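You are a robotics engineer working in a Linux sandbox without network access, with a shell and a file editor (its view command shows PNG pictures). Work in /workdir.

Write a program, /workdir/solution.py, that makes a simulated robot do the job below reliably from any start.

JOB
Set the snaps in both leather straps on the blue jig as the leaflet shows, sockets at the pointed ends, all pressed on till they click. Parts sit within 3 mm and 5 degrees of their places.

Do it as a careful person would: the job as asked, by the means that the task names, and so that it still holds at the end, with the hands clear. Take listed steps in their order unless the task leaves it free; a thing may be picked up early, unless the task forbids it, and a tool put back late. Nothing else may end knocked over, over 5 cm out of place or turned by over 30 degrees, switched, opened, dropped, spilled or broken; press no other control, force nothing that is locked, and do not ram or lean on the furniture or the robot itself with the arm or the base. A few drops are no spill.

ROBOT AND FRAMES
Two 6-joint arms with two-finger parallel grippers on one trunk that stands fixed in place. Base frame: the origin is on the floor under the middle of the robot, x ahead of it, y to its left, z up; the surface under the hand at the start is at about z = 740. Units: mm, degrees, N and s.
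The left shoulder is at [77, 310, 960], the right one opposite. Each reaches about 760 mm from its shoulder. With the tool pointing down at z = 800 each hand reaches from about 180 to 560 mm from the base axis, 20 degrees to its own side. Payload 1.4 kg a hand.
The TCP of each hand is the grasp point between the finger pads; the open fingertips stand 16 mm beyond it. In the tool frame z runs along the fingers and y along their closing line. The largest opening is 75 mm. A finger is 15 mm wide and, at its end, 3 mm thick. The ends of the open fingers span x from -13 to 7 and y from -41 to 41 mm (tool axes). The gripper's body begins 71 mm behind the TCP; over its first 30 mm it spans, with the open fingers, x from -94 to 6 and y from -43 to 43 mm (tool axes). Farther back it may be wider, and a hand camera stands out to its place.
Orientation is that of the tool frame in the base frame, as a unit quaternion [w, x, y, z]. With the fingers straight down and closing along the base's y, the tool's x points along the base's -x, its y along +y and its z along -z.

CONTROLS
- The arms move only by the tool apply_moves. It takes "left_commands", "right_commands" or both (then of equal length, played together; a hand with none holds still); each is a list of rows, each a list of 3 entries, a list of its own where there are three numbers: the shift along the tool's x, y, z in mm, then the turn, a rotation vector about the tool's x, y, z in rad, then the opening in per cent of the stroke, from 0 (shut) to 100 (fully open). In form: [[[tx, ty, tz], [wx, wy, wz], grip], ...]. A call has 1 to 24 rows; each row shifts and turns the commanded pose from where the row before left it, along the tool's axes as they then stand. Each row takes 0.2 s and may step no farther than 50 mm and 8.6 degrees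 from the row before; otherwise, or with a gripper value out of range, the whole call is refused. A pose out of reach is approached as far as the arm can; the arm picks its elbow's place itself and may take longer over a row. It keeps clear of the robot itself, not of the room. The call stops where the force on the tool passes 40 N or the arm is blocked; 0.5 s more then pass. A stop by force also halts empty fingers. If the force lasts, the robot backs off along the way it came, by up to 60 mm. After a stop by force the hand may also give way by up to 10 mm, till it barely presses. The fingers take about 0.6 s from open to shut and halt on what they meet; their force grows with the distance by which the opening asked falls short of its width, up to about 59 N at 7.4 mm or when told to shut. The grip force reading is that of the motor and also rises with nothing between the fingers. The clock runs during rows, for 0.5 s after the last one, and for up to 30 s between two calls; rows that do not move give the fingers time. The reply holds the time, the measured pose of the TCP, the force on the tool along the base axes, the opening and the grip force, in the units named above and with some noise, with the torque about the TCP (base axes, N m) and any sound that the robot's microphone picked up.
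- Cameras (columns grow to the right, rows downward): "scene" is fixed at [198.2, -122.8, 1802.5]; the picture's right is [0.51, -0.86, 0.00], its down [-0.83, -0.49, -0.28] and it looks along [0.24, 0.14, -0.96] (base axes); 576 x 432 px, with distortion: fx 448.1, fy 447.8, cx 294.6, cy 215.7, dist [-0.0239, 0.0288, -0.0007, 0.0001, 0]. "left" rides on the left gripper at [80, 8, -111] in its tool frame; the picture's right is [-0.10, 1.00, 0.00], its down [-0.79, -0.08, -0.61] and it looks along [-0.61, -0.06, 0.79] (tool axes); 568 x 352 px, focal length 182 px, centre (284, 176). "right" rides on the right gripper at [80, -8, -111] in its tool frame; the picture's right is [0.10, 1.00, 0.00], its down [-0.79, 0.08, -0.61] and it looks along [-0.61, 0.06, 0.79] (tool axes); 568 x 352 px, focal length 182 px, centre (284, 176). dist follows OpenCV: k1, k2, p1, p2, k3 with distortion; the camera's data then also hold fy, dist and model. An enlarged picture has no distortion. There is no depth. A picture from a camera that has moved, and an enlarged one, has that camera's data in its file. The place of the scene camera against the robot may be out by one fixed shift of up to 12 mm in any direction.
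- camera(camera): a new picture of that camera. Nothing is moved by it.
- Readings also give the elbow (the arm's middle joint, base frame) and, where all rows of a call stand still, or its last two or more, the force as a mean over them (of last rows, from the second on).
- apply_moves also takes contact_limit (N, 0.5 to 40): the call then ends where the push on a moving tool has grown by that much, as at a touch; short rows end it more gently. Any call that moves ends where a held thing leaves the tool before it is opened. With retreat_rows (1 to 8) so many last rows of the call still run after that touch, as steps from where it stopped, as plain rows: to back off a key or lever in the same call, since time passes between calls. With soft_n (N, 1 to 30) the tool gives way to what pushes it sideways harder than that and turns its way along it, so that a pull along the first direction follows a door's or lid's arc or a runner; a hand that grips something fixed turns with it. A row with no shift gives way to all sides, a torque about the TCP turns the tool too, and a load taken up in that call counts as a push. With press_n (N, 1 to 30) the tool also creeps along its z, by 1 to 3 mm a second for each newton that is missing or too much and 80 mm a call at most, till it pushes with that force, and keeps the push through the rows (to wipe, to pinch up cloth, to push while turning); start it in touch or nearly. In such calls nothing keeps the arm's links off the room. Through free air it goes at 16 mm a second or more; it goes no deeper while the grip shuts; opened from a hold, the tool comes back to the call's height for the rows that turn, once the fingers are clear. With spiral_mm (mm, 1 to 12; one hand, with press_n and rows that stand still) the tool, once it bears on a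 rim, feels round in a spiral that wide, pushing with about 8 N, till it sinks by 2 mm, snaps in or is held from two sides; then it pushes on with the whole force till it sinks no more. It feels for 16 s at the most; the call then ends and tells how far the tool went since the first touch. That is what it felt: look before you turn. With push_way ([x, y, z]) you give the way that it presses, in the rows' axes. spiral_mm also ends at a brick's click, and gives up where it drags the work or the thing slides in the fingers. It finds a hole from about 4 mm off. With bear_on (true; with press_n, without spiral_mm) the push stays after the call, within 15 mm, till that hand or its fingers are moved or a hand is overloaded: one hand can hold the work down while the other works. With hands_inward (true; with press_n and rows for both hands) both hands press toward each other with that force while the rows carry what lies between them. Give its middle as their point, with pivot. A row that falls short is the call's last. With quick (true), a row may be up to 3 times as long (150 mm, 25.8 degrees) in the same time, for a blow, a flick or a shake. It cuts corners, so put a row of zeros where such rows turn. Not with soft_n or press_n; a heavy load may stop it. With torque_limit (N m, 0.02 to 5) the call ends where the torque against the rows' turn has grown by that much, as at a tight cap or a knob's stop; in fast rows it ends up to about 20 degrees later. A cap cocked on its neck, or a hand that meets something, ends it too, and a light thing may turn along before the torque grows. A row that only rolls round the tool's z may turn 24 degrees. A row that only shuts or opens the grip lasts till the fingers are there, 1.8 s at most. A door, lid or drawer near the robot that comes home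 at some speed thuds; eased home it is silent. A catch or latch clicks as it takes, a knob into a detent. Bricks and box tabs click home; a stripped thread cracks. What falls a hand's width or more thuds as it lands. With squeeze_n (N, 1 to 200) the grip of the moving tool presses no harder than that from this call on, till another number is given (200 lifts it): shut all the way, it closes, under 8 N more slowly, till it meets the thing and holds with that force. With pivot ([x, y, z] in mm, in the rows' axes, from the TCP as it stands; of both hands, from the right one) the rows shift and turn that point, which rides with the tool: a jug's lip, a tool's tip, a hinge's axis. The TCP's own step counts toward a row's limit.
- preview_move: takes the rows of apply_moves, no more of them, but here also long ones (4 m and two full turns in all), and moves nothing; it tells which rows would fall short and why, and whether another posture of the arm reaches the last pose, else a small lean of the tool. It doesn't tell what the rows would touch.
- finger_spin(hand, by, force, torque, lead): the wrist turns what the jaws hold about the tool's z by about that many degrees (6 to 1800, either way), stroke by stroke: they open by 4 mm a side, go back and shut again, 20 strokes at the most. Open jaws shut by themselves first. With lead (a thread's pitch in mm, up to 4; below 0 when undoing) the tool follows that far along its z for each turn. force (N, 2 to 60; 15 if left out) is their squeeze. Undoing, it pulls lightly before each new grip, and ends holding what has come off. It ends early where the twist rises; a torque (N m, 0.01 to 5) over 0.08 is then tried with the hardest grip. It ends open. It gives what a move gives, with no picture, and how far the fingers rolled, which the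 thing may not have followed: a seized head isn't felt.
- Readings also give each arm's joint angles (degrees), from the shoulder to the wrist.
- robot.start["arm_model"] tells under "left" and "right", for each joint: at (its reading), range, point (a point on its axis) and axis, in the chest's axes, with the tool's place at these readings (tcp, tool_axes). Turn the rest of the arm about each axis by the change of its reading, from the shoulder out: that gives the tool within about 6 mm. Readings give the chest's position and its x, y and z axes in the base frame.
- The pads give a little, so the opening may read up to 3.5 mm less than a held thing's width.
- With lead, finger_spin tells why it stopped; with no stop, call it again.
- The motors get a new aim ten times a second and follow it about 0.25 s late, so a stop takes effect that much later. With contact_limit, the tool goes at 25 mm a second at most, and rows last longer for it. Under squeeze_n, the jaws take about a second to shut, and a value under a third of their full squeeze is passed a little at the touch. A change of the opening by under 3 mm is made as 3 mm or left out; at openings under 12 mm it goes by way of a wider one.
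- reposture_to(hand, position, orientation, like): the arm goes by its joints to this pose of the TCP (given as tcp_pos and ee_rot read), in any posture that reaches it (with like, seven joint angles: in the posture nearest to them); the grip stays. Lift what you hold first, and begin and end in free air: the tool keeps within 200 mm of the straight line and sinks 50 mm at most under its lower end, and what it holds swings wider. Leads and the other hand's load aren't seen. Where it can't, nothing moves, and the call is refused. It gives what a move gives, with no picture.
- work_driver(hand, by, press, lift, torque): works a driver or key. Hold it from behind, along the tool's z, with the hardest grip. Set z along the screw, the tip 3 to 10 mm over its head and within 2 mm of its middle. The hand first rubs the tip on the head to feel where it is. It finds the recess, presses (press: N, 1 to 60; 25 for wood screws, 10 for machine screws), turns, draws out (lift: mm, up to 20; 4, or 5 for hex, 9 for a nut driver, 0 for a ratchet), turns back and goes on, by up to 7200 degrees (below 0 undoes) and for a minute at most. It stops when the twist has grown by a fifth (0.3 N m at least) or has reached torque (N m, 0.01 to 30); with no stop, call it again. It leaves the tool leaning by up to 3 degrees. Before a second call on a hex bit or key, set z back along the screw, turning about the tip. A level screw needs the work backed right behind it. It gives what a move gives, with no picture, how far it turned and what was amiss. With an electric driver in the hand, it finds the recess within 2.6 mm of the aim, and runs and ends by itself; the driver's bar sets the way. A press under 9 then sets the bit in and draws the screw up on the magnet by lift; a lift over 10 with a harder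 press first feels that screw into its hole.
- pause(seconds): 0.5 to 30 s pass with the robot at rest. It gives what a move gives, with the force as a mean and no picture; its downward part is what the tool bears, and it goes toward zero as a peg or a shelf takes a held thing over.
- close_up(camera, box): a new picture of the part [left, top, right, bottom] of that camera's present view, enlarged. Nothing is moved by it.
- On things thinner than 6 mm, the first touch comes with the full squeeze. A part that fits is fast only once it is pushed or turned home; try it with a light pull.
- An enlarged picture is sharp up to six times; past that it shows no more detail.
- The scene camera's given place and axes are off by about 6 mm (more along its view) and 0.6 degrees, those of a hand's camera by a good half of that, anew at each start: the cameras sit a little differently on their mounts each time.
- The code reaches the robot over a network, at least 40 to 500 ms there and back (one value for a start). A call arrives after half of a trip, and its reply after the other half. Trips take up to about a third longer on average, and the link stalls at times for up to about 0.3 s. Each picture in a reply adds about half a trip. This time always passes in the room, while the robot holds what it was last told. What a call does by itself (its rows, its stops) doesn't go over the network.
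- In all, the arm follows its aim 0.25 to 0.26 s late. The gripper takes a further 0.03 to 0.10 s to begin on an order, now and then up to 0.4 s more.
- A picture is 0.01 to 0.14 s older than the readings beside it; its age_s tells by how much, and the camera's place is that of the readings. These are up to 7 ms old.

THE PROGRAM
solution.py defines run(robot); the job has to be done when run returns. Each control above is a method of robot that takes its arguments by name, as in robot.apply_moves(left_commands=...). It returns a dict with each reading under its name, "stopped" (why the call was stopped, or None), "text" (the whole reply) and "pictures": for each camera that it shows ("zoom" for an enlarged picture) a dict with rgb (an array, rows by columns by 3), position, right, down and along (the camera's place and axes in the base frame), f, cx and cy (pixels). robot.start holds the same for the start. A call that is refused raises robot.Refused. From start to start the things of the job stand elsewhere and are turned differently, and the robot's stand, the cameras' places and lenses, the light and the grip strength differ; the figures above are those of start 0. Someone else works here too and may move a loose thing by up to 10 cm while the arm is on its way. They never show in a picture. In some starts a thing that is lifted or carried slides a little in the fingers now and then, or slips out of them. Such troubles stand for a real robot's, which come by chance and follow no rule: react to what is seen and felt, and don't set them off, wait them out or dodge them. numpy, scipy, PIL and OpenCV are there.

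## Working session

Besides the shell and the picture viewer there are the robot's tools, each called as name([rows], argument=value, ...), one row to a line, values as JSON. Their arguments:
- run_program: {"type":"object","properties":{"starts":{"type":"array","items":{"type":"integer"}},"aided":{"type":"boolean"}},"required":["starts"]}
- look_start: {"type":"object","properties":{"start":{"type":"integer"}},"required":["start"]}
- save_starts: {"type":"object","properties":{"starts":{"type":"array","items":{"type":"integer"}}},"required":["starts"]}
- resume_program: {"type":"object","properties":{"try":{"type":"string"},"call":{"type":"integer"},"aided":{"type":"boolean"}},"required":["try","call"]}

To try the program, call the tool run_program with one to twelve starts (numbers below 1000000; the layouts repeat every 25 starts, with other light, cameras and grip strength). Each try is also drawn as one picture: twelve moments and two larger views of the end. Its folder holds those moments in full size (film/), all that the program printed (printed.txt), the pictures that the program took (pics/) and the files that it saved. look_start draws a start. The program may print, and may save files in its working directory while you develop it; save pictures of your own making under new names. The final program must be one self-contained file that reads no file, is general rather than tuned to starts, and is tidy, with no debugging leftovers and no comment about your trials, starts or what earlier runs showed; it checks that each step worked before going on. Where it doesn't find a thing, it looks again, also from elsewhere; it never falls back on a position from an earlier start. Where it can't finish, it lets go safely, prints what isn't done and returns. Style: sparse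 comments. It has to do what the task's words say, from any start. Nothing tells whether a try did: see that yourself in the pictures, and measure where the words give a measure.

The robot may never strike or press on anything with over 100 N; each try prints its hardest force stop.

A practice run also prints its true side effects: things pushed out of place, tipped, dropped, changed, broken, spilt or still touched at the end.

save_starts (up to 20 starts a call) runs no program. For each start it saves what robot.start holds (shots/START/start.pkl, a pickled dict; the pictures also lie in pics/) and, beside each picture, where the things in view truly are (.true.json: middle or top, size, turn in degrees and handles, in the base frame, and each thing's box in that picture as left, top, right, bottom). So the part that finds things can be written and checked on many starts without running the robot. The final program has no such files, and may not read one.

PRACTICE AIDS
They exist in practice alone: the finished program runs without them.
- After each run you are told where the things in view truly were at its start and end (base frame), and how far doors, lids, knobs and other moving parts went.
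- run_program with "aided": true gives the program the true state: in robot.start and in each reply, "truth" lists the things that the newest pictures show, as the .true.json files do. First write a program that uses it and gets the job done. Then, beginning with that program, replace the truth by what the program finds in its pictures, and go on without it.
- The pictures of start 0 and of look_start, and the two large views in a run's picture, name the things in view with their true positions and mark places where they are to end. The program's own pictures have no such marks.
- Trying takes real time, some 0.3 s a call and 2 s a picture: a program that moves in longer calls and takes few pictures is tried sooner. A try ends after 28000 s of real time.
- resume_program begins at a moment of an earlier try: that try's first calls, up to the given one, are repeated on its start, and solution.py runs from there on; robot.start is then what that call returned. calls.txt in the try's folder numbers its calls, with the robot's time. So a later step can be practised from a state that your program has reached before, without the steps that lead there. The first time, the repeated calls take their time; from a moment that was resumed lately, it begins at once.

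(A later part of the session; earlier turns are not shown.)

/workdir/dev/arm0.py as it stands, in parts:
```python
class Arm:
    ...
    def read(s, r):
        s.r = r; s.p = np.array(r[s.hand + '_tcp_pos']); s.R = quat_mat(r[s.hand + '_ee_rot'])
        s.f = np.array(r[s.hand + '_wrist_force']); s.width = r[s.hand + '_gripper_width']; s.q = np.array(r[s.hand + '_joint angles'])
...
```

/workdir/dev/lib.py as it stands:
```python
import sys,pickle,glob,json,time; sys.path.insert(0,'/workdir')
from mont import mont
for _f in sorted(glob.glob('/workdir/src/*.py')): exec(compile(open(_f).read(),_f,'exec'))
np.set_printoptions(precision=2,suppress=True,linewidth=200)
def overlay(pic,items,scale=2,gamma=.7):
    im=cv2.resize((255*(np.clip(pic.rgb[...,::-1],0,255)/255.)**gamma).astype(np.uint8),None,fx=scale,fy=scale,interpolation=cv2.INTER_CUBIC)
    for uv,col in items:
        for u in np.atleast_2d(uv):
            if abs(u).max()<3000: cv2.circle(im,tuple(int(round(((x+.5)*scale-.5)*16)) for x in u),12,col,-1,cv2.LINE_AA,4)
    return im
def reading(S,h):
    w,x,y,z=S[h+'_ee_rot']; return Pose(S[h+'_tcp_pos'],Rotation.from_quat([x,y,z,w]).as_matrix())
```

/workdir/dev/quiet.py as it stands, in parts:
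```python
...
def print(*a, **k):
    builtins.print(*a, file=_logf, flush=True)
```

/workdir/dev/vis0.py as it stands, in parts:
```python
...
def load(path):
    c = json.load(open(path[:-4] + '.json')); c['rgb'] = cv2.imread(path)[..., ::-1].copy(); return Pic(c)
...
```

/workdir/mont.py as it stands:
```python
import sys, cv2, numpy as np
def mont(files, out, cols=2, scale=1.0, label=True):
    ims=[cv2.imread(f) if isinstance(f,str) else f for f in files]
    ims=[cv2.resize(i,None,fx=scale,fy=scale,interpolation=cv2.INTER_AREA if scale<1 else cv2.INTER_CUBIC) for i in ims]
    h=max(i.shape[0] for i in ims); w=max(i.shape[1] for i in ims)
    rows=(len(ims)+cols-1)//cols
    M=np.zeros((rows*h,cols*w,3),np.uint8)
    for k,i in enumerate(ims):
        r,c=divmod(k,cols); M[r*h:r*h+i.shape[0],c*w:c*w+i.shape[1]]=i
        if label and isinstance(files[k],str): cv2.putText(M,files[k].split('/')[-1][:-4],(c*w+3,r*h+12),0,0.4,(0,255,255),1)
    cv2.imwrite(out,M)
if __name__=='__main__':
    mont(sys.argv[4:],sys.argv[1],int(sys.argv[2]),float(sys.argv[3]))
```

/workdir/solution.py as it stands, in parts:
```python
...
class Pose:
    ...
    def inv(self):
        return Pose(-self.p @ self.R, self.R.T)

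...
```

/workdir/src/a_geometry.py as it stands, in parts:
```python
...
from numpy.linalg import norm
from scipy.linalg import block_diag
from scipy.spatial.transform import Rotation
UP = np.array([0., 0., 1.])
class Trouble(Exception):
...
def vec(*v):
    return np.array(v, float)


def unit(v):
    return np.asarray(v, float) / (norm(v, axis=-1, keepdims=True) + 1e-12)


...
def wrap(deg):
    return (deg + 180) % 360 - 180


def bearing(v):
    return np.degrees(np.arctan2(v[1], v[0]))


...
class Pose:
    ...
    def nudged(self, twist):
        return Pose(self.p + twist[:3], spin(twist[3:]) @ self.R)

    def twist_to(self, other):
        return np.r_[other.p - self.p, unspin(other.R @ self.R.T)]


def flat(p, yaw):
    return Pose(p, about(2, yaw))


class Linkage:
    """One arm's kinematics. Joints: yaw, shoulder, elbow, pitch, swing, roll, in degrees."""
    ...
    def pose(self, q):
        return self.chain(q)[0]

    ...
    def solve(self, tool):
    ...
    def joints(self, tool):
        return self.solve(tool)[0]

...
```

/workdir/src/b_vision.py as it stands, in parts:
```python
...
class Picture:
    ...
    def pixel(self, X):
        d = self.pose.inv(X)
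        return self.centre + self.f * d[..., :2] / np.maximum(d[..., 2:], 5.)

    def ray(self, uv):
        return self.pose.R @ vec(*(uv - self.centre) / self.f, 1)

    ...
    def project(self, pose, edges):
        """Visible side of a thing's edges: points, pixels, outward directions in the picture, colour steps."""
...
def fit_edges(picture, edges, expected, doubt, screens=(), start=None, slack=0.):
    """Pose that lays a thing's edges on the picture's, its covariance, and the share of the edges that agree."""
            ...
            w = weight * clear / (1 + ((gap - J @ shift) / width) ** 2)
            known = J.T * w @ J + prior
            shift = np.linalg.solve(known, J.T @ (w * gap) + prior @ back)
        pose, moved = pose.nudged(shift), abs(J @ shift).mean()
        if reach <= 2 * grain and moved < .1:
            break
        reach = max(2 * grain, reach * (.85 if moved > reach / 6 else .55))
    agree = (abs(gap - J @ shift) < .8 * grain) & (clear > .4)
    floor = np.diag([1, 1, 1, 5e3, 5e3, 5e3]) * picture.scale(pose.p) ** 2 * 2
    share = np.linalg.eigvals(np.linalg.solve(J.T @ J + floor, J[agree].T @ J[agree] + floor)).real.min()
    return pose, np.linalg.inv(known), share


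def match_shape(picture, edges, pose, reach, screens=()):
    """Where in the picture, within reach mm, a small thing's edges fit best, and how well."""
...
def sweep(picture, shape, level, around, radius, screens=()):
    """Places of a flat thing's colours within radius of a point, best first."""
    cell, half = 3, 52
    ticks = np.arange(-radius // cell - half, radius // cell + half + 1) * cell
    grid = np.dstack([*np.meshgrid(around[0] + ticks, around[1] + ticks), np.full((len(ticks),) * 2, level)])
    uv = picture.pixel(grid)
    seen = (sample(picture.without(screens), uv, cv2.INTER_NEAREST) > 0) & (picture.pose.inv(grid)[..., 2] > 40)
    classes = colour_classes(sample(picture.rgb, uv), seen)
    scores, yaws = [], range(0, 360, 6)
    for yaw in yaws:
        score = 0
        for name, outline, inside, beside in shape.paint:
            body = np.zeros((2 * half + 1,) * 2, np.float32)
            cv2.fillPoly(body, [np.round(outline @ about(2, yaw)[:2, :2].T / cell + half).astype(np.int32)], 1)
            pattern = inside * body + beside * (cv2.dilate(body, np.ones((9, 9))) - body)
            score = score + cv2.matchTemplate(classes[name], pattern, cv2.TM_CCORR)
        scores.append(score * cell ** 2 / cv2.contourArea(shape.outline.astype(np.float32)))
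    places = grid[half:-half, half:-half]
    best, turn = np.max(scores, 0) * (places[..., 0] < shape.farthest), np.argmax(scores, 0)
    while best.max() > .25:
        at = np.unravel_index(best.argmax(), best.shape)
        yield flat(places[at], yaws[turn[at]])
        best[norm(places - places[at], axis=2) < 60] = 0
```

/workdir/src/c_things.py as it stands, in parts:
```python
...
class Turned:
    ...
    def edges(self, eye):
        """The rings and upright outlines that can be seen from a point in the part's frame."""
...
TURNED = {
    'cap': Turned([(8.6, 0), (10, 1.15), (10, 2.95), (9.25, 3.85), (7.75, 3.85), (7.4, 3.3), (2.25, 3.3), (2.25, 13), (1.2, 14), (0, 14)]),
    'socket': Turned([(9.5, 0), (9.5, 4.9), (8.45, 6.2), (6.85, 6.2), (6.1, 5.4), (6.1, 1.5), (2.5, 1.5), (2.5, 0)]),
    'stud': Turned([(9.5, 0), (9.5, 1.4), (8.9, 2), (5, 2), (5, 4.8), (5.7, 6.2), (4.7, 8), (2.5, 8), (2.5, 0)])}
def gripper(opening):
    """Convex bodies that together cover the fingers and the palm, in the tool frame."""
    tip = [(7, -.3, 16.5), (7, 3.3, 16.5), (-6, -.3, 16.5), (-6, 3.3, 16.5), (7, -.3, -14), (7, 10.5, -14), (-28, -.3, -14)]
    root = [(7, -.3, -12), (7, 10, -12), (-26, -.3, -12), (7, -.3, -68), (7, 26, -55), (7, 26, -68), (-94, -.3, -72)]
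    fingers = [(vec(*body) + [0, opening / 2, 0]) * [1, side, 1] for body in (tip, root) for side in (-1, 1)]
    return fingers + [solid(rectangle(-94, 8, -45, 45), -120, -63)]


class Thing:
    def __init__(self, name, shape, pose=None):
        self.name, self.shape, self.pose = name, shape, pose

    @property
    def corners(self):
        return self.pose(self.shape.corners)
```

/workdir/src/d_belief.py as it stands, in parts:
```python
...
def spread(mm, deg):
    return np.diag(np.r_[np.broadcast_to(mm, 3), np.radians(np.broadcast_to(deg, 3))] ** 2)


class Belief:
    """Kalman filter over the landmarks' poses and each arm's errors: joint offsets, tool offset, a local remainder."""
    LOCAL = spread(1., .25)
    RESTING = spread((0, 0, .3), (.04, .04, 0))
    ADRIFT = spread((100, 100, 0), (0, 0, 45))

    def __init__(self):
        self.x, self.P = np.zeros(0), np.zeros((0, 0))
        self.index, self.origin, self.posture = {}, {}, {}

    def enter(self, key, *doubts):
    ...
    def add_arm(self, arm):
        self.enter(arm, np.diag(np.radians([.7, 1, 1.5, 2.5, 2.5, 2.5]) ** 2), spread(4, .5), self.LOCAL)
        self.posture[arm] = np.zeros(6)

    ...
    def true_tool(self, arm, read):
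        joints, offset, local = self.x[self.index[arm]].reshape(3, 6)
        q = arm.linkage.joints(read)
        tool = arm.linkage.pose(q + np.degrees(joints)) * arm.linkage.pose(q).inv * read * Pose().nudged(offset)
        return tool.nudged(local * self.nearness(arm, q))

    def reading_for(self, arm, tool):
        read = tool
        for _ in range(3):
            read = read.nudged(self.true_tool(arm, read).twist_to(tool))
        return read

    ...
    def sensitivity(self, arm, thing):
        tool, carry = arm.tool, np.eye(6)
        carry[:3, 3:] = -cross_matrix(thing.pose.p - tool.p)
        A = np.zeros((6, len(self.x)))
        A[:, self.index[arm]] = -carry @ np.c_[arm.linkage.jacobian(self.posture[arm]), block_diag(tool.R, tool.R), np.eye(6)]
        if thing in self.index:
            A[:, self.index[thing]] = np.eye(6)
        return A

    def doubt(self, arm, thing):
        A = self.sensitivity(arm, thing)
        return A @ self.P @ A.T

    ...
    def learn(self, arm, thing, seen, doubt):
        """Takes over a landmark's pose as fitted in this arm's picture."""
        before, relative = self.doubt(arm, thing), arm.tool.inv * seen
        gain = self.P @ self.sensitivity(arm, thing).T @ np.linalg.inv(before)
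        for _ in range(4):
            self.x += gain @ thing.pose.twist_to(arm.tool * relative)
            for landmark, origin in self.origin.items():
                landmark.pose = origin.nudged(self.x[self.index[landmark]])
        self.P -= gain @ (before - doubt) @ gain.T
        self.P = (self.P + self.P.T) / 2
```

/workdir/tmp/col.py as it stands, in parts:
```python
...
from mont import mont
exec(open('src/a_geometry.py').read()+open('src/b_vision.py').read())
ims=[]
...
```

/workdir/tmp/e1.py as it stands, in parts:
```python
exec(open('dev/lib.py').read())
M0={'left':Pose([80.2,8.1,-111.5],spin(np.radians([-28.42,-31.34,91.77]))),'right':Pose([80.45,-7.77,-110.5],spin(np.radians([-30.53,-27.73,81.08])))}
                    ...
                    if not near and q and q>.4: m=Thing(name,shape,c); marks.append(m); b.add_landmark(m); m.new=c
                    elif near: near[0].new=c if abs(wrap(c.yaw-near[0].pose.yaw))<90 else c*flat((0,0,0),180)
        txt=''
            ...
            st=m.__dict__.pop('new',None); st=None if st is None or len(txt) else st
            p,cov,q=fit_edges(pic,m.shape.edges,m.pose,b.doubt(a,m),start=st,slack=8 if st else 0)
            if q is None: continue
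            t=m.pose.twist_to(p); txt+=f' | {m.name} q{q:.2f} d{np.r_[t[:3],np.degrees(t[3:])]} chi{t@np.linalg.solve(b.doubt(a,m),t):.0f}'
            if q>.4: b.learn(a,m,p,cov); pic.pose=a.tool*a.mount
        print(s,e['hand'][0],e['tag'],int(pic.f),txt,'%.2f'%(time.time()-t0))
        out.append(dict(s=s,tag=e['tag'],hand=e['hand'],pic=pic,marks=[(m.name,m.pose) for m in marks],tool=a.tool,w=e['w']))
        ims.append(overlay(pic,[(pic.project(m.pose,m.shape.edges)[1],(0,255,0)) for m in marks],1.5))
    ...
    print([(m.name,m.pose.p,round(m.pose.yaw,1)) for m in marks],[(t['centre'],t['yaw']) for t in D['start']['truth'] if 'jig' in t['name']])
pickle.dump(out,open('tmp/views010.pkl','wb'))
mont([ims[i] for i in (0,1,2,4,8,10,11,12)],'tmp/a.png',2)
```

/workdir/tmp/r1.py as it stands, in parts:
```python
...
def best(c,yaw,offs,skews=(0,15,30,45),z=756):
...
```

View /workdir/tmp/a.png

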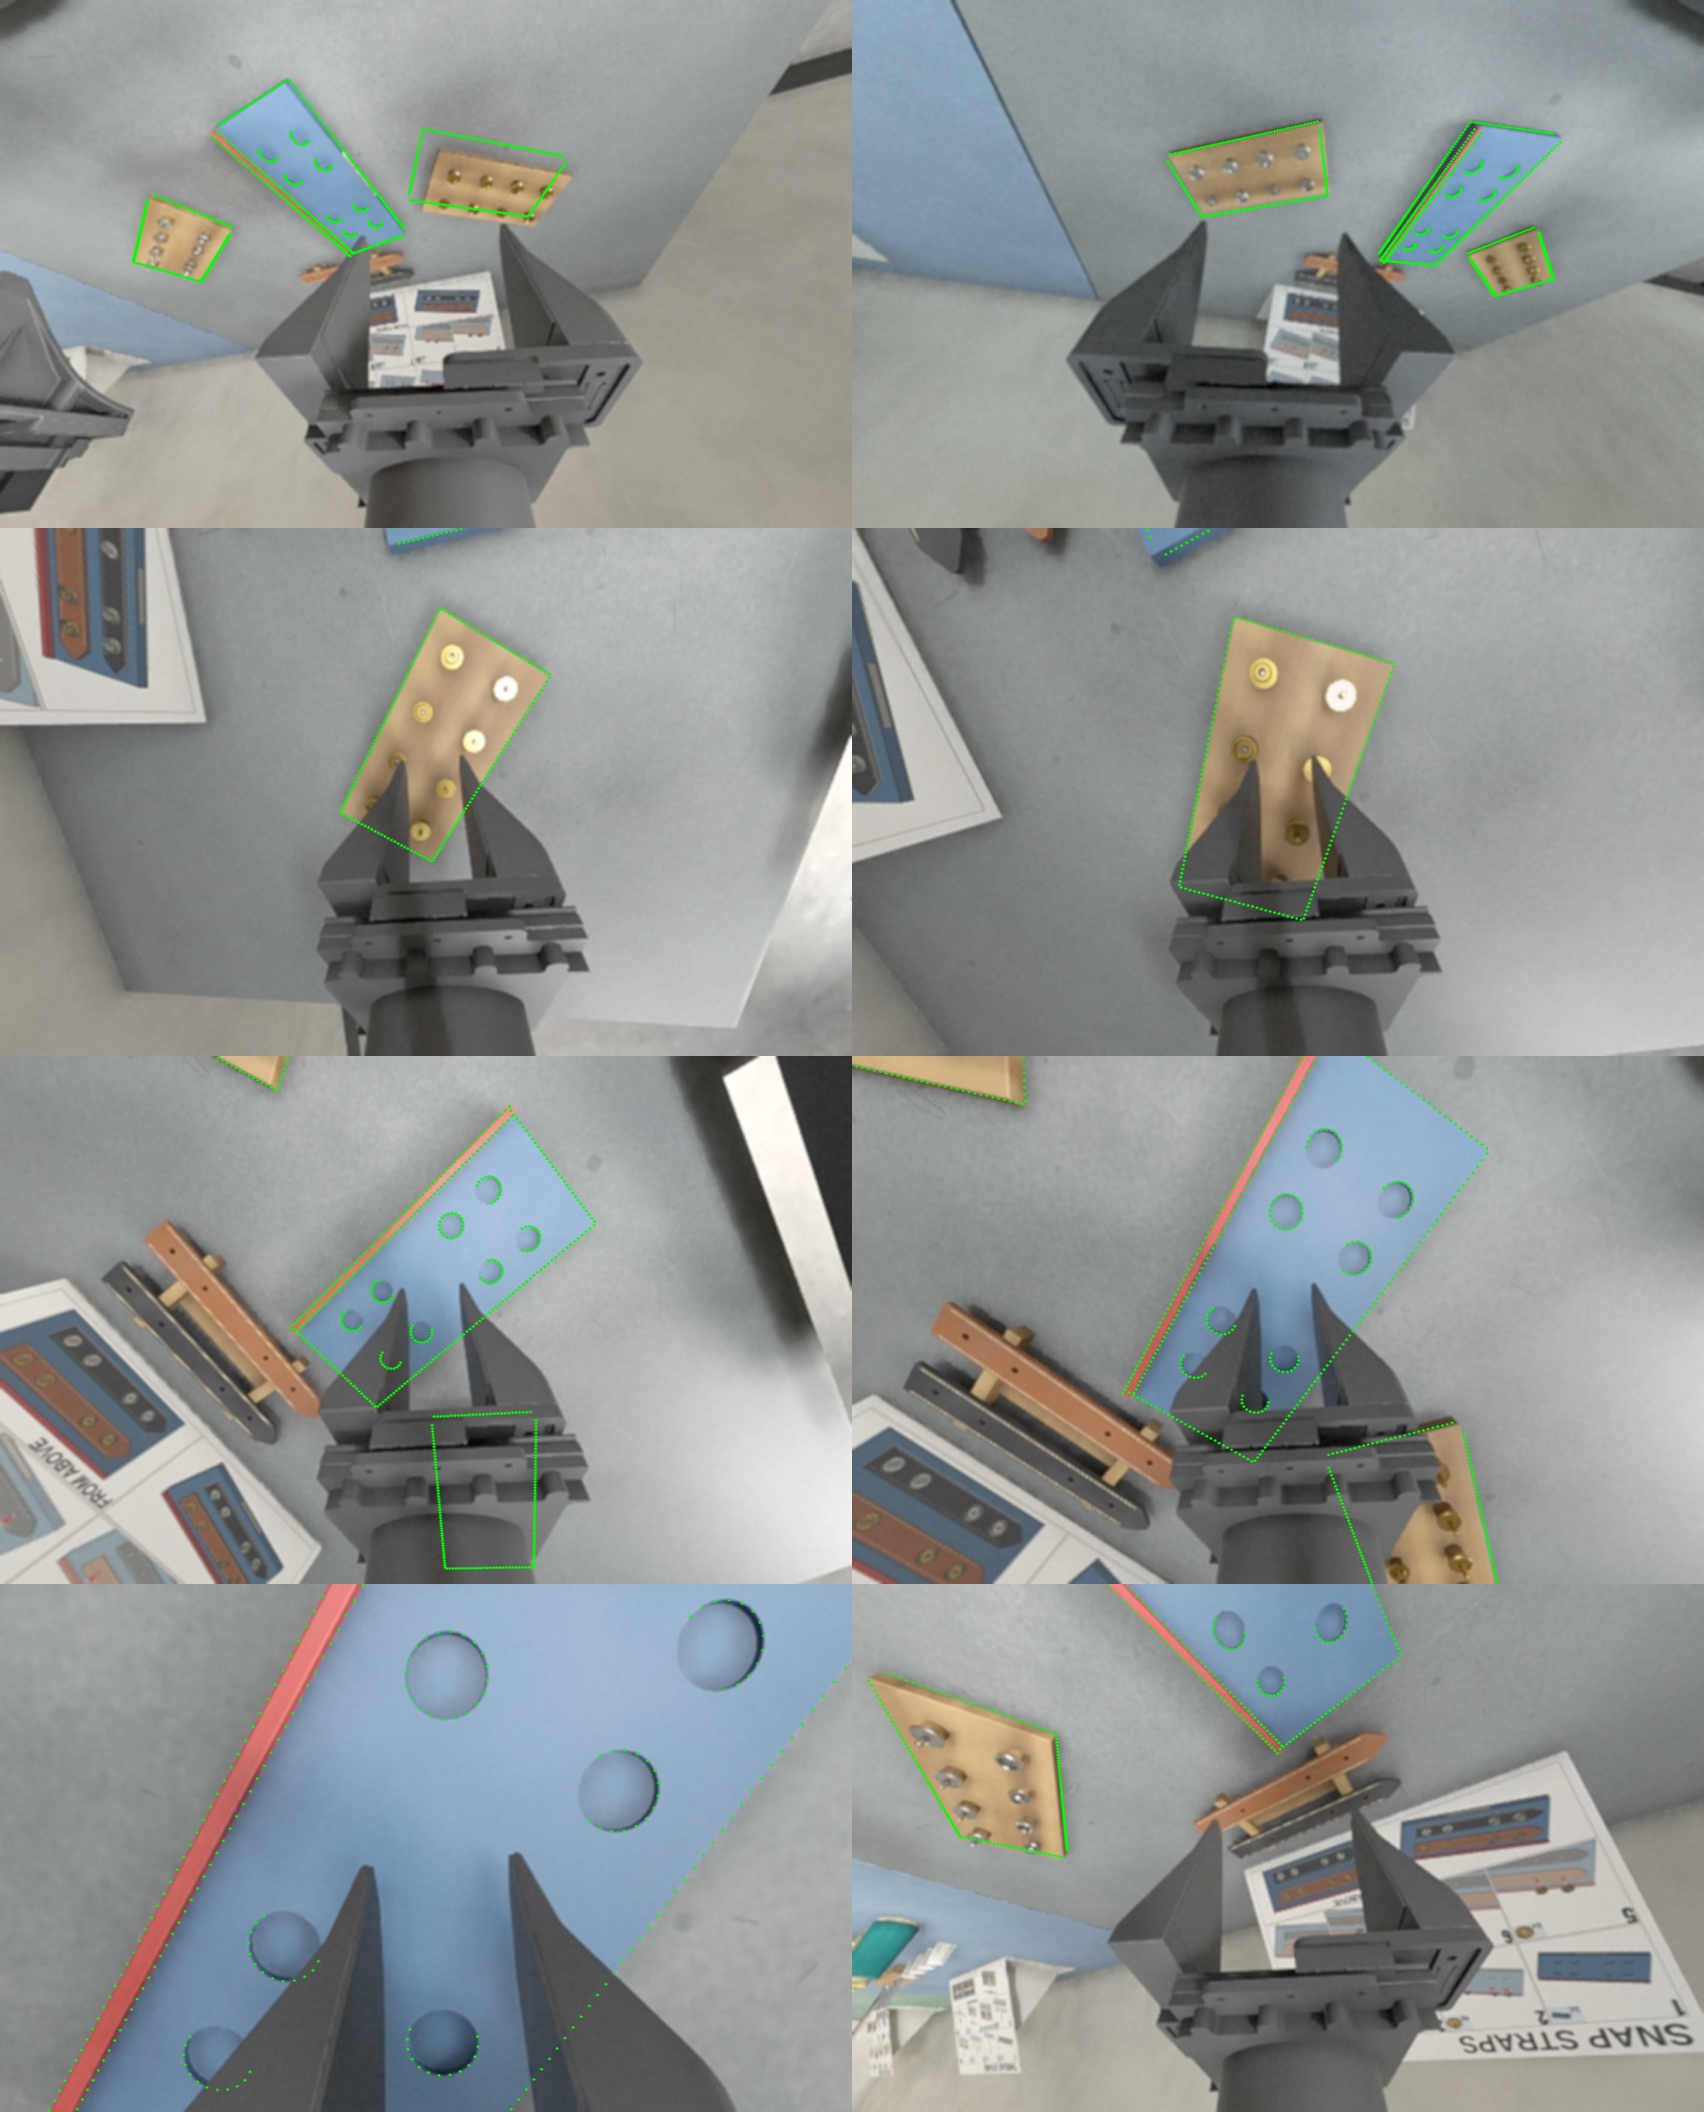

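```bash
cd /workdir; ls runs/006_start0 runs/009_start0; grep -h -i -E "stop|touch|short" runs/00[4-9]*/calls.txt runs/00[4-9]*/printed.txt runs/00[4-9]*/log.txt runs/010*/log.txt 2>/dev/null | cut -c1-330 | awk '{k=$0; gsub(/[-0-9.]+/,"",k); k=substr(k,1,90); if(!(k in s)){s[k]=1; print}}' | head -20; head -c 600 runs/010_start2/calls.txt
```

```text
runs/006_start0:
calls.txt
film
film.png
log.pkl
log.txt
pics
printed.txt
solution.py

runs/009_start0:
calls.txt
film
film.png
log.pkl
log.txt
pics
printed.txt
solution.py
left hand out of reach, approached as far as the arm can: row 2 (row 2: the arm can't take that pose from this posture; short by 24.0 mm and 0.0 degrees)
stops so far: 1 None
['clock: 140.3', "left joints allow a turn about the tool's z of: [120.0, -120.0]", 'stops so far: 1', 'stopped in row 1 (left hand): the arm was blocked (hand on something outside); the commanded pose is now the measured one']
['clock: 26.7', 'left hand out of reach, approached as far as the arm can: row 2 (row 2: joint 4 at its end (1 is at the shoulder); short by 10.0 mm and 0.0 degrees)', "left joints allow a turn about the tool's z of: [0.0, -50.0]"]
1 2.2 s apply_moves
2 2.2 s camera
3 4.3 s apply_moves
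4 4.3 s camera
5 6.4 s apply_moves
6 8.4 s apply_moves
7 10.0 s apply_moves
8 11.4 s apply_moves
9 11.5 s camera
10 11.6 s close_up
11 13.0 s apply_moves
12 13.1 s camera
13 13.2 s close_up
14 14.6 s apply_moves
15 14.7 s camera
16 14.8 s close_up
17 15.8 s apply_moves
18 18.9 s apply_moves
19 18.9 s camera
20 19.0 s close_up
21 20.1 s apply_moves
22 20.1 s camera
23 20.2 s close_up
24 21.6 s apply_moves
25 21.6 s camera
26 21.8 s close_up
27 23.0 s apply_moves
28 25.4 s apply_moves
29 25.4 s camera
30 25.6 s close_up
31 26.8 s apply_moves
```

```bash
cd /workdir; python3 - <<'E'
s=open('src/b_vision.py').read()
a=s.index("    floor = np.diag"); b=s.index("    return pose, np.linalg.inv(known), share")
s=s[:a]+"""    ways = unit(np.c_[J[:, :2], (J[:, 5] - np.cross(X.mean(0) - pose.p, m)[:, 2]) / 60])
    share = np.linalg.eigvals(np.linalg.solve(ways.T @ ways + np.eye(3), ways[agree].T @ ways[agree] + np.eye(3) / 2)).real.min()
"""+s[b:]
s=s.replace("while best.max() > .25:","while best.max() > .2:").replace("axis=2) < 60] = 0","axis=2) < 110] = 0")
open('src/b_vision.py','w').write(s)
s=open('tmp/e1.py').read()
s=s.replace("elif near: near[0].new=","elif near and q and q>.4: near[0].new=")
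s=s.replace("            p,cov,q=fit_edges(pic,m.shape.edges,m.pose,b.doubt(a,m),start=st,slack=8 if st else 0)\n","""            p,cov,q=fit_edges(pic,m.shape.edges,m.pose,b.doubt(a,m),start=st,slack=8 if st else 0)
            if q is not None and q<.4 and not txt:
                for c in sweep(pic,m.shape,m.pose.p[2],m.pose.p,100):
                    if m.shape is BOARD and abs(wrap(c.yaw-m.pose.yaw))>90: c=c*flat((0,0,0),180)
                    txt+=f'RE({q:.2f})'; p,cov,q=fit_edges(pic,m.shape.edges,m.pose,b.doubt(a,m),start=c,slack=8); break
""")
s=s.replace("d{np.r_[t[:3],np.degrees(t[3:])]}","d{norm(t[:3]):.1f}")
open('tmp/e1.py','w').write(s)
E
python3 tmp/e1.py > tmp/out.txt;  grep -v " 453 " tmp/out.txt | grep -v " 363 "| cut -c1-130 | sed 's/  */ /g' | tail -n +22
```

```text
2 r jig 181 | jig q0.97 d10.6 chi40 | jig q0.10 d1.3 chi2 | board q0.84 d2.1 chi5 0.02
2 r jig 181 | jig q0.98 d2.2 chi6 | jig q0.09 d0.8 chi1 | board q0.95 d0.4 chi1 | board q0.91 d4.6 chi31 0.02
2 r rack 181 | jig q0.82 d5.0 chi8 | jig q0.23 d0.6 chi1 | board q0.50 d1.5 chi5 0.02
left [-0.07 0.22 -0.38 -1.05 1.89 -0.69] [ 1.08 0.56 -3.4 ] [ 0.01 -0.31 0.1 ]
right [-0.33 0.03 -1.98 1.72 0.04 -0.37] [0.58 4.35 2.2 ] [-0.64 -0.54 0.58]
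[('jig', array([425.09, 77.5 , 756.26]), np.float64(-171.4)), ('board', array([513.78, 318.6 , 751.91]), np.float64(60.6)), ('boa
 cand jig [ 570. -105. 755.8] -84 0.5918864152947099 [580.02 -85.71 760.95] []
 cand jig [ 654. -177. 755.8] 0 0.37426071115961257 [ 671.95 -179.49 757.63] []
 cand board [513. 279. 752.] 84 0.9568308219067291 [518.02 278.72 757.49] []
 cand board [ 546. -408. 752.] 66 0.2527785065941298 [ 557.43 -433.94 748.36] []
5 l survey 181 | board q0.96 d7.4 chi1 | jig q0.53 d37.3 chi0 0.46
 cand jig [546. -48. 755.8] -90 0.8608755156757739 [548.19 -47.76 760.6 ] [571.54 -68.47 755.79]
 cand jig [ 537. -159. 755.8] -102 0.17637650775135183 [ 553.56 -153.67 745.66] []
 cand jig [618. 36. 755.8] 180 0.21674393612483853 [625.87 25.96 760.78] []
 cand board [552. 294. 752.] 72 0.5600280673980788 [551.25 291.55 760.8 ] [520.05 288.06 752.02]
 cand board [ 459. -348. 752.] 54 0.988971019890509 [ 461.06 -351.45 755.16] []
 cand board [585. 399. 752.] 72 0.16330328360261326 [582.55 396.98 763.74] []
5 r survey 181 | board q0.99 d5.1 chi2 | jig q0.79 d32.7 chi26 | board q0.78 d10.4 chi9 0.44
5 l board 181 RE(0.09) | board q0.98 d26.1 chi15 0.13
5 l board 181 RE(0.02) | board q0.96 d5.0 chi23 | jig q0.73 d4.9 chi12 0.13
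5 l board 181 RE(0.05) | board q0.94 d4.3 chi17 0.13
5 l jig 181 | jig q0.84 d10.1 chi31 | board q0.44 d3.5 chi11 | board q0.69 d7.2 chi68 0.02
5 l jig 181 | jig q0.83 d4.1 chi26 | board q0.96 d3.5 chi25 | board q0.28 d5.5 chi78 0.01
5 l rack 181 | jig q0.81 d4.6 chi12 | board q0.83 d0.3 chi0 | board q0.04 d0.8 chi3 0.01
5 r board 181 RE(0.01) | board q0.98 d20.3 chi28 | jig q0.40 d5.0 chi12 0.13
5 r board 181 RE(0.01) | board q0.99 d5.9 chi23 | jig q0.06 d2.5 chi4 0.13
5 r board 181 | board q0.98 d0.8 chi1 | jig q0.50 d2.8 chi24 0.01
5 r jig 181 | jig q0.93 d9.1 chi47 0.01
5 r jig 181 | jig q0.89 d4.6 chi24 | board q0.50 d0.9 chi1 0.01
5 r rack 181 RE(0.09) | jig q0.77 d20.1 chi99 | board q0.89 d5.1 chi24 0.20
left [ 0.22 1.19 -0.17 1.74 1.27 4.33] [ 6.09 -0.36 -7.06] [-0.05 0.18 0.63]
right [-0.46 -0.71 -0.11 2.42 -0.06 -2.9 ] [-1.03 2.89 2.3 ] [ 0. -0.16 -0.8 ]
[('jig', array([508.96, -47.51, 755.38]), np.float64(-89.4)), ('board', array([496.86, 289.78, 752.32]), np.float64(76.7)), ('boar
 cand jig [483. 63. 755.8] -96 0.7539056139510252 [498.08 44.09 739.6 ] []
 cand jig [489. 174. 755.8] -90 0.15210508083495344 [504.58 172.29 743.75] []
 cand jig [474. -48. 755.8] -96 0.1273191648056209 [478.31 -68.02 750.43] []
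 cand board [534. 342. 752.] 60 0.9888527411616252 [549.08 345.05 740.87] []
 cand board [ 504. -225. 752.] 108 0.30199845606544773 [ 523.31 -248.6 731.26] []
9 l survey 181 | board q0.99 d19.1 chi1 | jig q0.76 d44.5 chi1 0.48
 cand jig [516. 75. 755.8] -90 0.7865370794044816 [514.79 71.49 759.19] [513.27 31.96 755.81]
 cand jig [519. 186. 755.8] -90 0.15710256800985778 [514.59 187.96 757.21] []
 cand jig [516. -36. 755.8] -90 0.1799169388437069 [526.15 -37.14 751.68] [513.27 31.96 755.81]
 cand jig [615. 132. 755.8] 174 0.18974144231889634 [611.1 144. 756.93] []
 cand board [528. 366. 752.] 66 0.48160049154316187 [517.96 348.02 762.01] [562.97 333.47 751.99]
 cand board [ 579. -252. 752.] 114 0.97294372031044 [ 586.38 -246.9 758.05] []
 cand board [570. 468. 752.] 66 0.16969315779174482 [554.42 439.72 761.85] []
9 r survey 181 | board q0.98 d11.3 chi2 | jig q0.69 d45.2 chi15 | board q0.44 d5.2 chi7 0.46
9 l board 181 | board q0.98 d11.9 chi7 | jig q0.49 d4.1 chi11 0.01
9 l board 181 | board q0.98 d2.9 chi9 0.01
9 l board 181 | board q0.98 d3.0 chi8 0.01
9 l jig 181 | jig q0.97 d6.3 chi18 0.01
9 l jig 181 | jig q0.97 d3.0 chi11 0.01
9 l rack 181 | jig q0.88 d6.9 chi15 | board q0.92 d2.8 chi13 | board q0.83 d6.3 chi23 0.02
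9 r board 181 RE(0.08) | board q0.80 d29.3 chi34 | jig q0.93 d1.6 chi11 0.14
9 r board 181 RE(0.01) | board q0.98 d5.0 chi20 0.13
9 r board 181 | board q0.95 d2.9 chi11 | jig q0.42 d1.3 chi4 0.01
9 r jig 181 RE(0.03) | jig q0.88 d15.0 chi50 | board q0.95 d8.6 chi24 | board q0.50 d1.1 chi6 0.20
9 r jig 181 | jig q0.95 d1.7 chi6 | board q0.75 d1.2 chi2 | board q0.02 d1.4 chi22 0.01
9 r rack 181 | jig q0.71 d1.4 chi4 | board q0.95 d1.9 chi4 | board q0.32 d1.6 chi11 0.01
left [-0.54 0.87 -1.04 -1.26 -0.33 -2.91] [ 3.18 -1.12 -6.79] [-0.13 0.13 -0.59]
right [-1.72 0.85 0.01 1.45 -0.58 1.63] [ 5.49 1.73 -6.04] [ 0.05 -0.12 -0.24]
[('jig', array([513.58, 38.85, 756.27]), np.float64(-90.8)), ('board', array([550.75, 345.71, 751.82]), np.float64(64.4)), ('boar
 cand jig [ 474. -171. 755.8] 84 0.6324973353951245 [ 473.37 -173.76 756.63] []
 cand jig [ 465. -282. 755.8] 84 0.26359096689654476 [ 460.26 -293.61 761.8 ] []
 cand jig [483. -60. 755.8] 84 0.10475543076836213 [481.88 -70.07 755.12] []
 cand jig [ 567. -240. 755.8] 6 0.1133543050313844 [ 560.68 -255.2 750.62] []
 cand jig [ 576. -120. 755.8] 162 0.23086107925026347 [ 572.07 -109.46 760.84] []
 cand board [489. 171. 752.] 114 0.9868173426836845 [501.62 165.83 744.12] []
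 cand board [ 459. -456. 752.] 108 0.4494997488569391 [ 455.73 -447.42 761.02] []
 cand board [534. 69. 752.] 114 0.2560705084314082 [546.65 72.87 741.49] []
12 l survey 181 | board q0.99 d15.5 chi1 | jig q0.69 d17.8 chi5 | board q0.62 d4.7 chi6 0.48
 cand jig [ 483. -144. 755.8] 90 0.8857656448966342 [ 480.72 -143.9 755.97] [ 475.96 -163.58 755.86]
 cand jig [ 474. -255. 755.8] 84 0.06583873171051892 [ 480.03 -251.63 749.94] []
 cand jig [489. -33. 755.8] 84 0.05670781216448965 [486.75 -30.12 754.85] []
 cand board [489. 192. 752.] 114 0.9891958897606218 [498.58 206.28 747.19] [506.23 174.92 751.94]
 cand board [ 477. -429. 752.] 114 0.9892045834563218 [ 491.31 -435.44 739.04] [ 464.07 -455.14 751.98]
 cand board [549. 99. 752.] 132 0.24731036026558287 [563.85 81.54 746.49] []
12 r survey 181 | jig q0.89 d20.2 chi1 | board q0.97 d5.8 chi5 | board q0.78 d7.4 chi15 0.43
12 l board 181 | board q0.98 d12.6 chi11 0.01
12 l board 181 | board q0.99 d2.9 chi6 0.01
12 l board 181 | board q0.98 d2.2 chi6 0.01
12 l rack 181 | jig q0.87 d9.1 chi29 | board q0.93 d3.3 chi13 | board q0.90 d0.6 chi1 0.02
12 r board 181 | board q0.98 d8.9 chi8 | jig q0.59 d4.6 chi32 0.01
12 r board 181 | board q0.98 d1.8 chi4 0.01
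12 r board 181 | board q0.94 d3.3 chi15 | jig q0.76 d0.6 chi4 0.01
12 r jig 181 | jig q0.96 d1.9 chi2 0.01
12 r jig 181 | jig q0.97 d4.0 chi15 | board q0.95 d2.5 chi13 0.01
12 r rack 181 | jig q0.99 d2.8 chi3 | board q0.97 d2.4 chi21 0.01
left [ 0.21 0.6 -2. 1.49 1.98 -0.67] [ 2.34 -4.04 0.38] [ 0.08 0.31 -0.06]
right [-0.1 0.26 -0.93 0.75 -1.4 1.68] [ 1.55 2.06 -0.54] [ 0.27 -0.03 -0.46]
[('jig', array([ 483.31, -153.59, 756.35]), np.float64(86.3)), ('board', array([501.42, 181.82, 752.07]), np.float64(116.0)), ('b
```

```bash
cd /workdir; python3 - <<'E'
s=open('src/c_things.py').read()
a=s.index("class Thing:")
s=s[:a]+'''class Thing:
    """Something that lies on the table, rests on another thing or rides in a hand."""

    def __init__(self, name, shape):
        self.name, self.shape, self.base, self.local = name, shape, None, None

    def put(self, pose, base=None):
        self.base, self.local = base, base.pose.inv * pose if base else pose

    @property
    def pose(self):
        return self.base.pose * self.local if self.base else self.local

    @property
    def corners(self):
        return self.pose(self.shape.corners)
'''
open('src/c_things.py','w').write(s)
s=open('src/d_belief.py').read()
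s=s.replace("landmark.pose = origin.nudged(self.x[self.index[landmark]])","landmark.put(origin.nudged(self.x[self.index[landmark]]))").replace("arm.tool","arm.pose").replace("LOCAL = spread(1., .25)","LOCAL = spread(2.5, .5)")
open('src/d_belief.py','w').write(s)
E
cat > src/e_arm.py <<'E'


# ---------------------------------------------------------------- one arm

class Arm:
    """Keeps three poses apart: aim (commanded), read (from the motors) and pose (where the tool truly is)."""
    STIFFNESS = vec(80, 80, 80, 10, 10, 10) * 1000
    STROKE = 75.

    def __init__(self, robot, hand, belief):
        self.robot, self.hand, self.belief = robot, hand, belief
        self.side = 1 if hand == 'left' else -1
        self.linkage = Linkage(robot.start['arm_model'][hand], vec(*robot.start['chest position']))
        self.note(robot.start)
        self.aim, self.grip, self.astray, self.load = self.read, self.STROKE, False, None
        shot = robot.start['pictures'][hand]
        axes = Rotation.from_matrix(np.c_[shot['right'], shot['down'], shot['along']]).as_matrix()
        self.mount = self.read.inv * Pose(shot['position'], axes)
        belief.add_arm(self)

    def note(self, reply):
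        w, x, y, z = reply[self.hand + '_ee_rot']
        self.read = Pose(reply[self.hand + '_tcp_pos'], Rotation.from_quat([x, y, z, w]).as_matrix())
        self.opening, self.force = reply[self.hand + '_gripper_width'], vec(*reply[self.hand + '_wrist_force'])
        self.text = reply['text']

    @property
    def pose(self):
        return self.belief.true_tool(self, self.read)

    @property
    def corners(self):
        return [self.pose(body) for body in gripper(self.opening)]

    def room(self, pose):
        return self.linkage.room(self.belief.reading_for(self, pose))

    def outward(self, X):
        return bearing(X - self.linkage.base)

    def distance(self, X):
        return norm((X - self.linkage.base)[:2])

    def drawn_in(self, aim, margin=1.):
        """The pose, brought toward the shoulder as far as it takes to reach it."""
        for _ in range(60):
            if self.linkage.solve(aim)[1] < self.linkage.upper + self.linkage.fore - 2.5 - margin:
                break
            aim = aim + unit(vec(*(self.linkage.base - aim.p)[:2], 0))
        return aim

    def send(self, aims, **options):
        """Runs through these commanded poses; False if the arm stopped on the way."""
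        rows, at = [], self.aim
        for aim in aims:
            way = at.twist_to(aim)
            count = int(max(norm(way[:3]) / 49, np.degrees(norm(way[3:])) / 8.5)) + 1
            for _ in range(count):
                rows.append([*(way.reshape(2, 3) / count @ at.R).tolist(), self.grip / self.STROKE * 100])
                at = at.nudged(way / count)
        for i in range(0, len(rows), 24):
            reply = self.robot.apply_moves(**{self.hand + '_commands': rows[i:i + 24]}, **options)
            self.note(reply)
            if reply['stopped'] or 'out of reach' in self.text:
                self.aim, self.astray = self.read, True
                return False
        self.aim = at
        return True

    def set_grip(self, opening, **options):
        self.grip = float(np.clip(opening, 0, self.STROKE))
        self.send([self.aim], **options)

    def route(self, start, goal):
        a, b = self.linkage.joints(start), self.linkage.joints(goal)
        count = int(max(abs(b - a).max() / 6, norm(goal.p - start.p) / 35)) + 1
        poses = [self.linkage.pose(a + (b - a) * k / count) for k in range(1, count)]
        floor = min(start.p[2], goal.p[2])
        return [self.drawn_in(p + max(floor - p.p[2], 0) * UP) for p in poses] + [goal]

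    def travel(self, goal):
        """Goes through free air, by its joints."""
        goal = self.drawn_in(self.belief.reading_for(self, goal))
        for _ in range(3):
            if self.send(self.route(self.aim, goal)):
                return
        raise Trouble(f'the {self.hand} arm does not get through')

    def rise(self, height):
        """Goes up until the TCP is this high."""
        lift = height - self.pose.p[2]
        if lift > 0:
            top = max(self.read.p[2] + lift + 5 - self.aim.p[2], 0)
            self.send([self.drawn_in(self.aim + top * k * UP, 0) for k in (.25, .5, 1)])

    def settle(self, goal, within=.6, sink=.7, tries=7, turn=1.):
        """Works the soft joints onto a pose, coming from above."""
        for _ in range(tries):
            miss = self.pose.twist_to(goal)
            askew = np.degrees(norm(miss[3:])) > turn
            if norm(miss[:2]) < within and -sink < miss[2] < 2 * sink and not askew:
                return True
            miss[2] *= .8 if miss[2] < -2 else miss[2] < -sink / 2 or miss[2] > 2 * sink
            miss[3:] *= askew
            self.send([self.drawn_in(self.aim.nudged(miss), -1.5)])
        return False

    def picture(self, zoom=1., at=None):
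        camera = self.pose * self.mount
        if zoom == 1:
            shot = self.robot.camera(camera=self.hand)['pictures'][self.hand]
        else:
            wide = self.robot.start['pictures'][self.hand]
            size, d = vec(*wide['rgb'].shape[1::-1]), camera.inv(at)
            middle = np.clip([wide['cx'], wide['cy']] + wide['f'] * d[:2] / max(d[2], 5), size / zoom / 2, size - size / zoom / 2)
            box = np.r_[middle - size / zoom / 2, middle + size / zoom / 2]
            shot = self.robot.close_up(camera=self.hand, box=box.round(1).tolist())['pictures']['zoom']
        return Picture(shot, camera, self.corners)

    def calibrate(self):
        """Finds where the camera sits against the fingers, from their tips at two openings over bare table."""
        marks = []
        for opening in (self.STROKE, 35):
            self.set_grip(opening)
            picture = self.picture(4., self.pose([5, 0, 14]))
            picture.pose = self.mount
            for side in (-1, 1):
                tip = vec(5.3, side * (self.opening / 2 + 1.73), 15.5)
                marks.append((picture, tip, dark_tip(picture, tip)))

        def misfit(twist):
            for picture, _, _ in marks:
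                picture.pose = self.mount.nudged(twist)
            gaps = [(picture.pixel(tip) - uv) / .3 for picture, tip, uv in marks]
            return np.r_[np.ravel(gaps), twist / [3, 3, 3, .006, .006, .006]]

        fit = least_squares(misfit, np.zeros(6), x_scale=[1, 1, 1, .005, .005, .005])
        if abs(fit.fun).max() < 4:
            self.mount = self.mount.nudged(fit.x)
            return True
        return False
E
cat >> src/b_vision.py <<'E'


def dark_tip(picture, X):
    """Middle of the topmost 7 square mm of the dark finger that ends near X."""
    scale = picture.scale(X)
    low = np.maximum(picture.pixel(X) - 10 * scale, 0).astype(int)
    patch = picture.rgb[low[1]:low[1] + int(24 * scale), low[0]:low[0] + int(20 * scale)].mean(2).astype(np.uint8)
    dark = cv2.threshold(patch, 0, 1, cv2.THRESH_BINARY_INV | cv2.THRESH_OTSU)[1]
    labels = cv2.connectedComponents(dark)[1]
    v, u = np.nonzero(labels == np.bincount(labels.ravel(), dark.ravel()).argmax())
    return low + np.c_[u, v][:int(7 * scale ** 2)].mean(0)
E
sed -i 's/^from scipy.linalg import block_diag/from scipy.linalg import block_diag\nfrom scipy.optimize import least_squares/' src/a_geometry.py
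cat > tmp/e2.py <<'E'
exec(open('dev/lib.py').read())
V=pickle.load(open('tmp/views010.pkl','rb')); ims=[]
for v in V:
    if v['tag']!='board': continue
    pic=v['pic']; B=min([p for n,p in v['marks'] if n=='board'],key=lambda p:norm(p.p-v['tool'].p))
    if B.R[0,1]<0: B=B*flat((0,0,0),180)
    items=[]; txt=''
    for i,x in enumerate((-75,-25,25,75)):
        for y,k in ((-25,'cap'),(27,('socket','stud')[i%2])):
            P=B*Pose((x,y,8)); sc={}
            for kk,sh in TURNED.items():
                e=sh.edges(P.inv(pic.pose.p)); uv,s=match_shape(pic,e,P,3)
                if uv is None: continue
                sc[kk]=s
                if kk==k:
                    r=pic.ray(uv); X=pic.pose.p+r*(P.p[2]-pic.pose.p[2])/r[2]; d=(X-P.p)@B.R; items.append((pic.project(Pose(X,P.R),e)[1],(0,0,255)))
            if len(sc)==3: txt+=f" {k[:3]} {sc[k]:.2f}/{max(s for kk,s in sc.items() if kk!=k):.2f} ({d[0]:.1f},{d[1]:.1f})"
    if v['s'] in (2,5): print(v['s'],v['hand'][0],int(pic.f),txt)
    if pic.f>200: ims.append(overlay(pic,items,2.5)[50:650,400:1100])
mont([ims[i] for i in (1,2,4,5,7,11)],'tmp/a.png',3,.9)
E
python3 tmp/e2.py
```

```text
2 l 181  cap 0.30/0.26 (-0.8,-1.3) soc 0.41/0.45 (5.1,0.5) cap 0.27/0.26 (-0.2,-0.5) stu 0.37/0.37 (0.4,0.2) cap 0.34/0.34 (0.2,-0.6) soc 0.33/0.39 (0.1,-0.8) cap 0.33/0.33 (0.5,-1.1) stu 0.41/0.36 (0.7,-0.8)
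2 l 453  cap 0.37/0.28 (-0.8,-1.1) soc 0.33/0.38 (-0.6,-0.2) cap 0.36/0.31 (-0.4,-1.2) stu 0.43/0.30 (-0.0,-0.7) cap 0.37/0.33 (-0.0,-1.2) soc 0.46/0.38 (-0.0,-0.7) cap 0.34/0.30 (0.6,-1.3) stu 0.48/0.36 (0.3,-0.7)
2 l 181  cap 0.31/0.31 (-0.5,-1.1) cap 0.40/0.49 (-0.6,-1.0) soc 0.37/0.35 (0.2,-0.1) cap 0.33/0.33 (0.3,-1.0) stu 0.44/0.38 (0.5,-0.7)
2 l 453  cap 0.33/0.29 (-0.8,-0.9) cap 0.38/0.42 (-0.2,-1.3) soc 0.46/0.34 (-0.1,-0.5) cap 0.36/0.28 (0.4,-1.3) stu 0.47/0.31 (0.2,-0.7)
2 l 181  soc 0.29/0.30 (-0.1,-1.3) cap 0.32/0.30 (-0.1,-1.7) stu 0.50/0.42 (-0.1,-1.1) cap 0.30/0.28 (0.5,-1.6) soc 0.39/0.40 (0.5,-1.0) cap 0.27/0.24 (1.3,-1.9) stu 0.42/0.29 (0.7,-0.9)
2 l 453  cap 0.28/0.41 (-0.6,-1.5) soc 0.48/0.39 (-0.5,-1.0) cap 0.40/0.34 (0.0,-1.4) stu 0.49/0.35 (-0.1,-1.0) cap 0.41/0.36 (0.4,-1.4) soc 0.40/0.30 (0.2,-0.9)
2 r 181  cap 0.29/0.28 (-0.0,-1.9) soc 0.36/0.36 (-0.5,-1.2) cap 0.28/0.26 (-0.1,-1.6) stu 0.39/0.40 (0.1,-1.4) cap 0.47/0.46 (0.7,-1.2) soc 0.37/0.40 (-0.1,-1.9) cap 0.28/0.31 (0.7,-1.7)
2 r 453  cap 0.32/0.32 (-0.4,-1.8) soc 0.42/0.35 (-0.6,-1.1) cap 0.31/0.33 (-0.0,-1.8) stu 0.53/0.42 (0.1,-1.3) cap 0.28/0.34 (0.4,-2.2) soc 0.39/0.41 (0.3,-1.1) cap 0.34/0.29 (0.6,-1.8)
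2 r 181  cap 0.34/0.30 (-0.9,-1.6) soc 0.39/0.39 (-1.0,-0.9) cap 0.34/0.33 (-0.2,-1.5) stu 0.45/0.39 (-0.2,-1.1) cap 0.40/0.36 (-0.1,-2.1) soc 0.37/0.41 (-0.1,-1.0) stu 0.44/0.39 (1.1,-1.1)
2 r 453  cap 0.35/0.29 (-0.2,-1.5) stu 0.50/0.33 (-0.2,-1.0) cap 0.37/0.29 (0.4,-1.4) soc 0.42/0.38 (0.0,-1.0) stu 0.38/0.33 (0.7,-0.8)
2 r 181  cap 0.34/0.31 (0.2,-1.8) soc 0.42/0.49 (0.1,-1.2) cap 0.36/0.32 (0.8,-1.9) stu 0.31/0.27 (0.8,-0.8) soc 0.25/0.21 (1.2,-0.6)
2 r 453  cap 0.37/0.27 (0.0,-1.8) soc 0.43/0.40 (-0.0,-1.1) cap 0.43/0.33 (0.6,-1.8) stu 0.46/0.28 (0.6,-1.2) soc 0.29/0.28 (1.0,-1.0)
5 l 181  cap 0.26/0.25 (-0.9,-2.0) cap 0.34/0.31 (0.4,-1.1) cap 0.35/0.36 (0.5,-1.6) soc 0.30/0.31 (0.4,-2.0) cap 0.31/0.32 (0.3,-1.4) stu 0.37/0.33 (0.9,-1.1)
5 l 453  cap 0.33/0.27 (-0.6,-2.1) cap 0.30/0.30 (0.0,-2.1) stu 0.46/0.44 (-0.2,-1.5) cap 0.35/0.35 (0.3,-2.1) soc 0.45/0.37 (0.2,-1.2) cap 0.30/0.30 (0.7,-2.0) stu 0.45/0.31 (0.6,-1.4)
5 l 181  cap 0.29/0.34 (0.6,-0.3) soc 0.34/0.41 (-0.1,-0.5) cap 0.30/0.32 (0.4,-1.9) stu 0.37/0.33 (0.3,-0.9)
5 l 453  cap 0.26/0.38 (-0.6,-1.7) stu 0.49/0.42 (-0.7,-1.3) cap 0.36/0.31 (-0.0,-1.8) soc 0.45/0.43 (-0.3,-1.2) cap 0.35/0.28 (0.2,-1.9) stu 0.44/0.27 (0.1,-1.3)
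5 l 181  soc 0.28/0.27 (-1.3,-1.2) cap 0.32/0.33 (-0.7,-2.0) stu 0.46/0.40 (-0.9,-1.4) cap 0.28/0.29 (-0.1,-2.3) soc 0.38/0.37 (0.2,-1.2) cap 0.29/0.28 (0.8,-2.3) stu 0.40/0.29 (0.8,-1.3)
5 l 453  soc 0.41/0.29 (-0.8,-1.4) cap 0.37/0.29 (-0.1,-1.9) stu 0.44/0.34 (-0.3,-1.3) cap 0.37/0.29 (0.4,-1.9) soc 0.43/0.33 (0.3,-1.3)
5 r 181  cap 0.41/0.39 (-0.2,-1.7) soc 0.33/0.30 (-1.2,-0.8) cap 0.37/0.36 (-0.1,-1.7) stu 0.48/0.42 (-0.0,-1.3) cap 0.50/0.52 (0.1,-2.5) soc 0.20/0.18 (-0.1,-2.1) cap 0.56/0.65 (0.9,-1.8) stu 0.36/0.35 (0.8,0.4)
5 r 453  cap 0.39/0.35 (-0.4,-1.5) soc 0.43/0.36 (-0.6,-1.1) cap 0.35/0.36 (-0.0,-1.6) stu 0.51/0.37 (-0.0,-0.9) cap 0.39/0.39 (0.3,-1.2) soc 0.28/0.24 (0.4,-0.8) cap 0.43/0.47 (0.8,-1.0) stu 0.40/0.30 (0.9,-0.6)
5 r 181  cap 0.30/0.28 (-0.9,-1.4) soc 0.30/0.28 (-1.5,-0.8) cap 0.38/0.35 (-0.0,-1.4) stu 0.41/0.32 (-0.4,-0.6) cap 0.36/0.38 (-0.0,-1.8) soc 0.25/0.28 (0.2,-1.1) cap 0.37/0.35 (1.1,-1.4) stu 0.47/0.43 (-6.1,-1.1)
5 r 453  cap 0.39/0.37 (-0.3,-1.3) soc 0.43/0.30 (-0.7,-0.8) cap 0.42/0.31 (-0.1,-1.4) stu 0.44/0.26 (-0.0,-0.9) cap 0.39/0.34 (0.4,-1.3) soc 0.38/0.28 (0.2,-0.7) cap 0.44/0.37 (0.7,-1.4) stu 0.41/0.42 (-4.3,-1.3)
5 r 181  cap 0.34/0.33 (0.0,-1.4) soc 0.36/0.42 (0.2,-0.5) cap 0.32/0.31 (0.8,-1.7) stu 0.20/0.21 (1.0,-0.5) cap 0.33/0.30 (1.4,-1.9) cap 0.25/0.25 (1.3,-2.4)
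5 r 453  cap 0.37/0.28 (-0.2,-1.7) soc 0.43/0.35 (-0.0,-0.9) cap 0.38/0.29 (0.4,-1.8) stu 0.29/0.30 (0.6,-1.1) cap 0.41/0.31 (0.7,-2.0)
```

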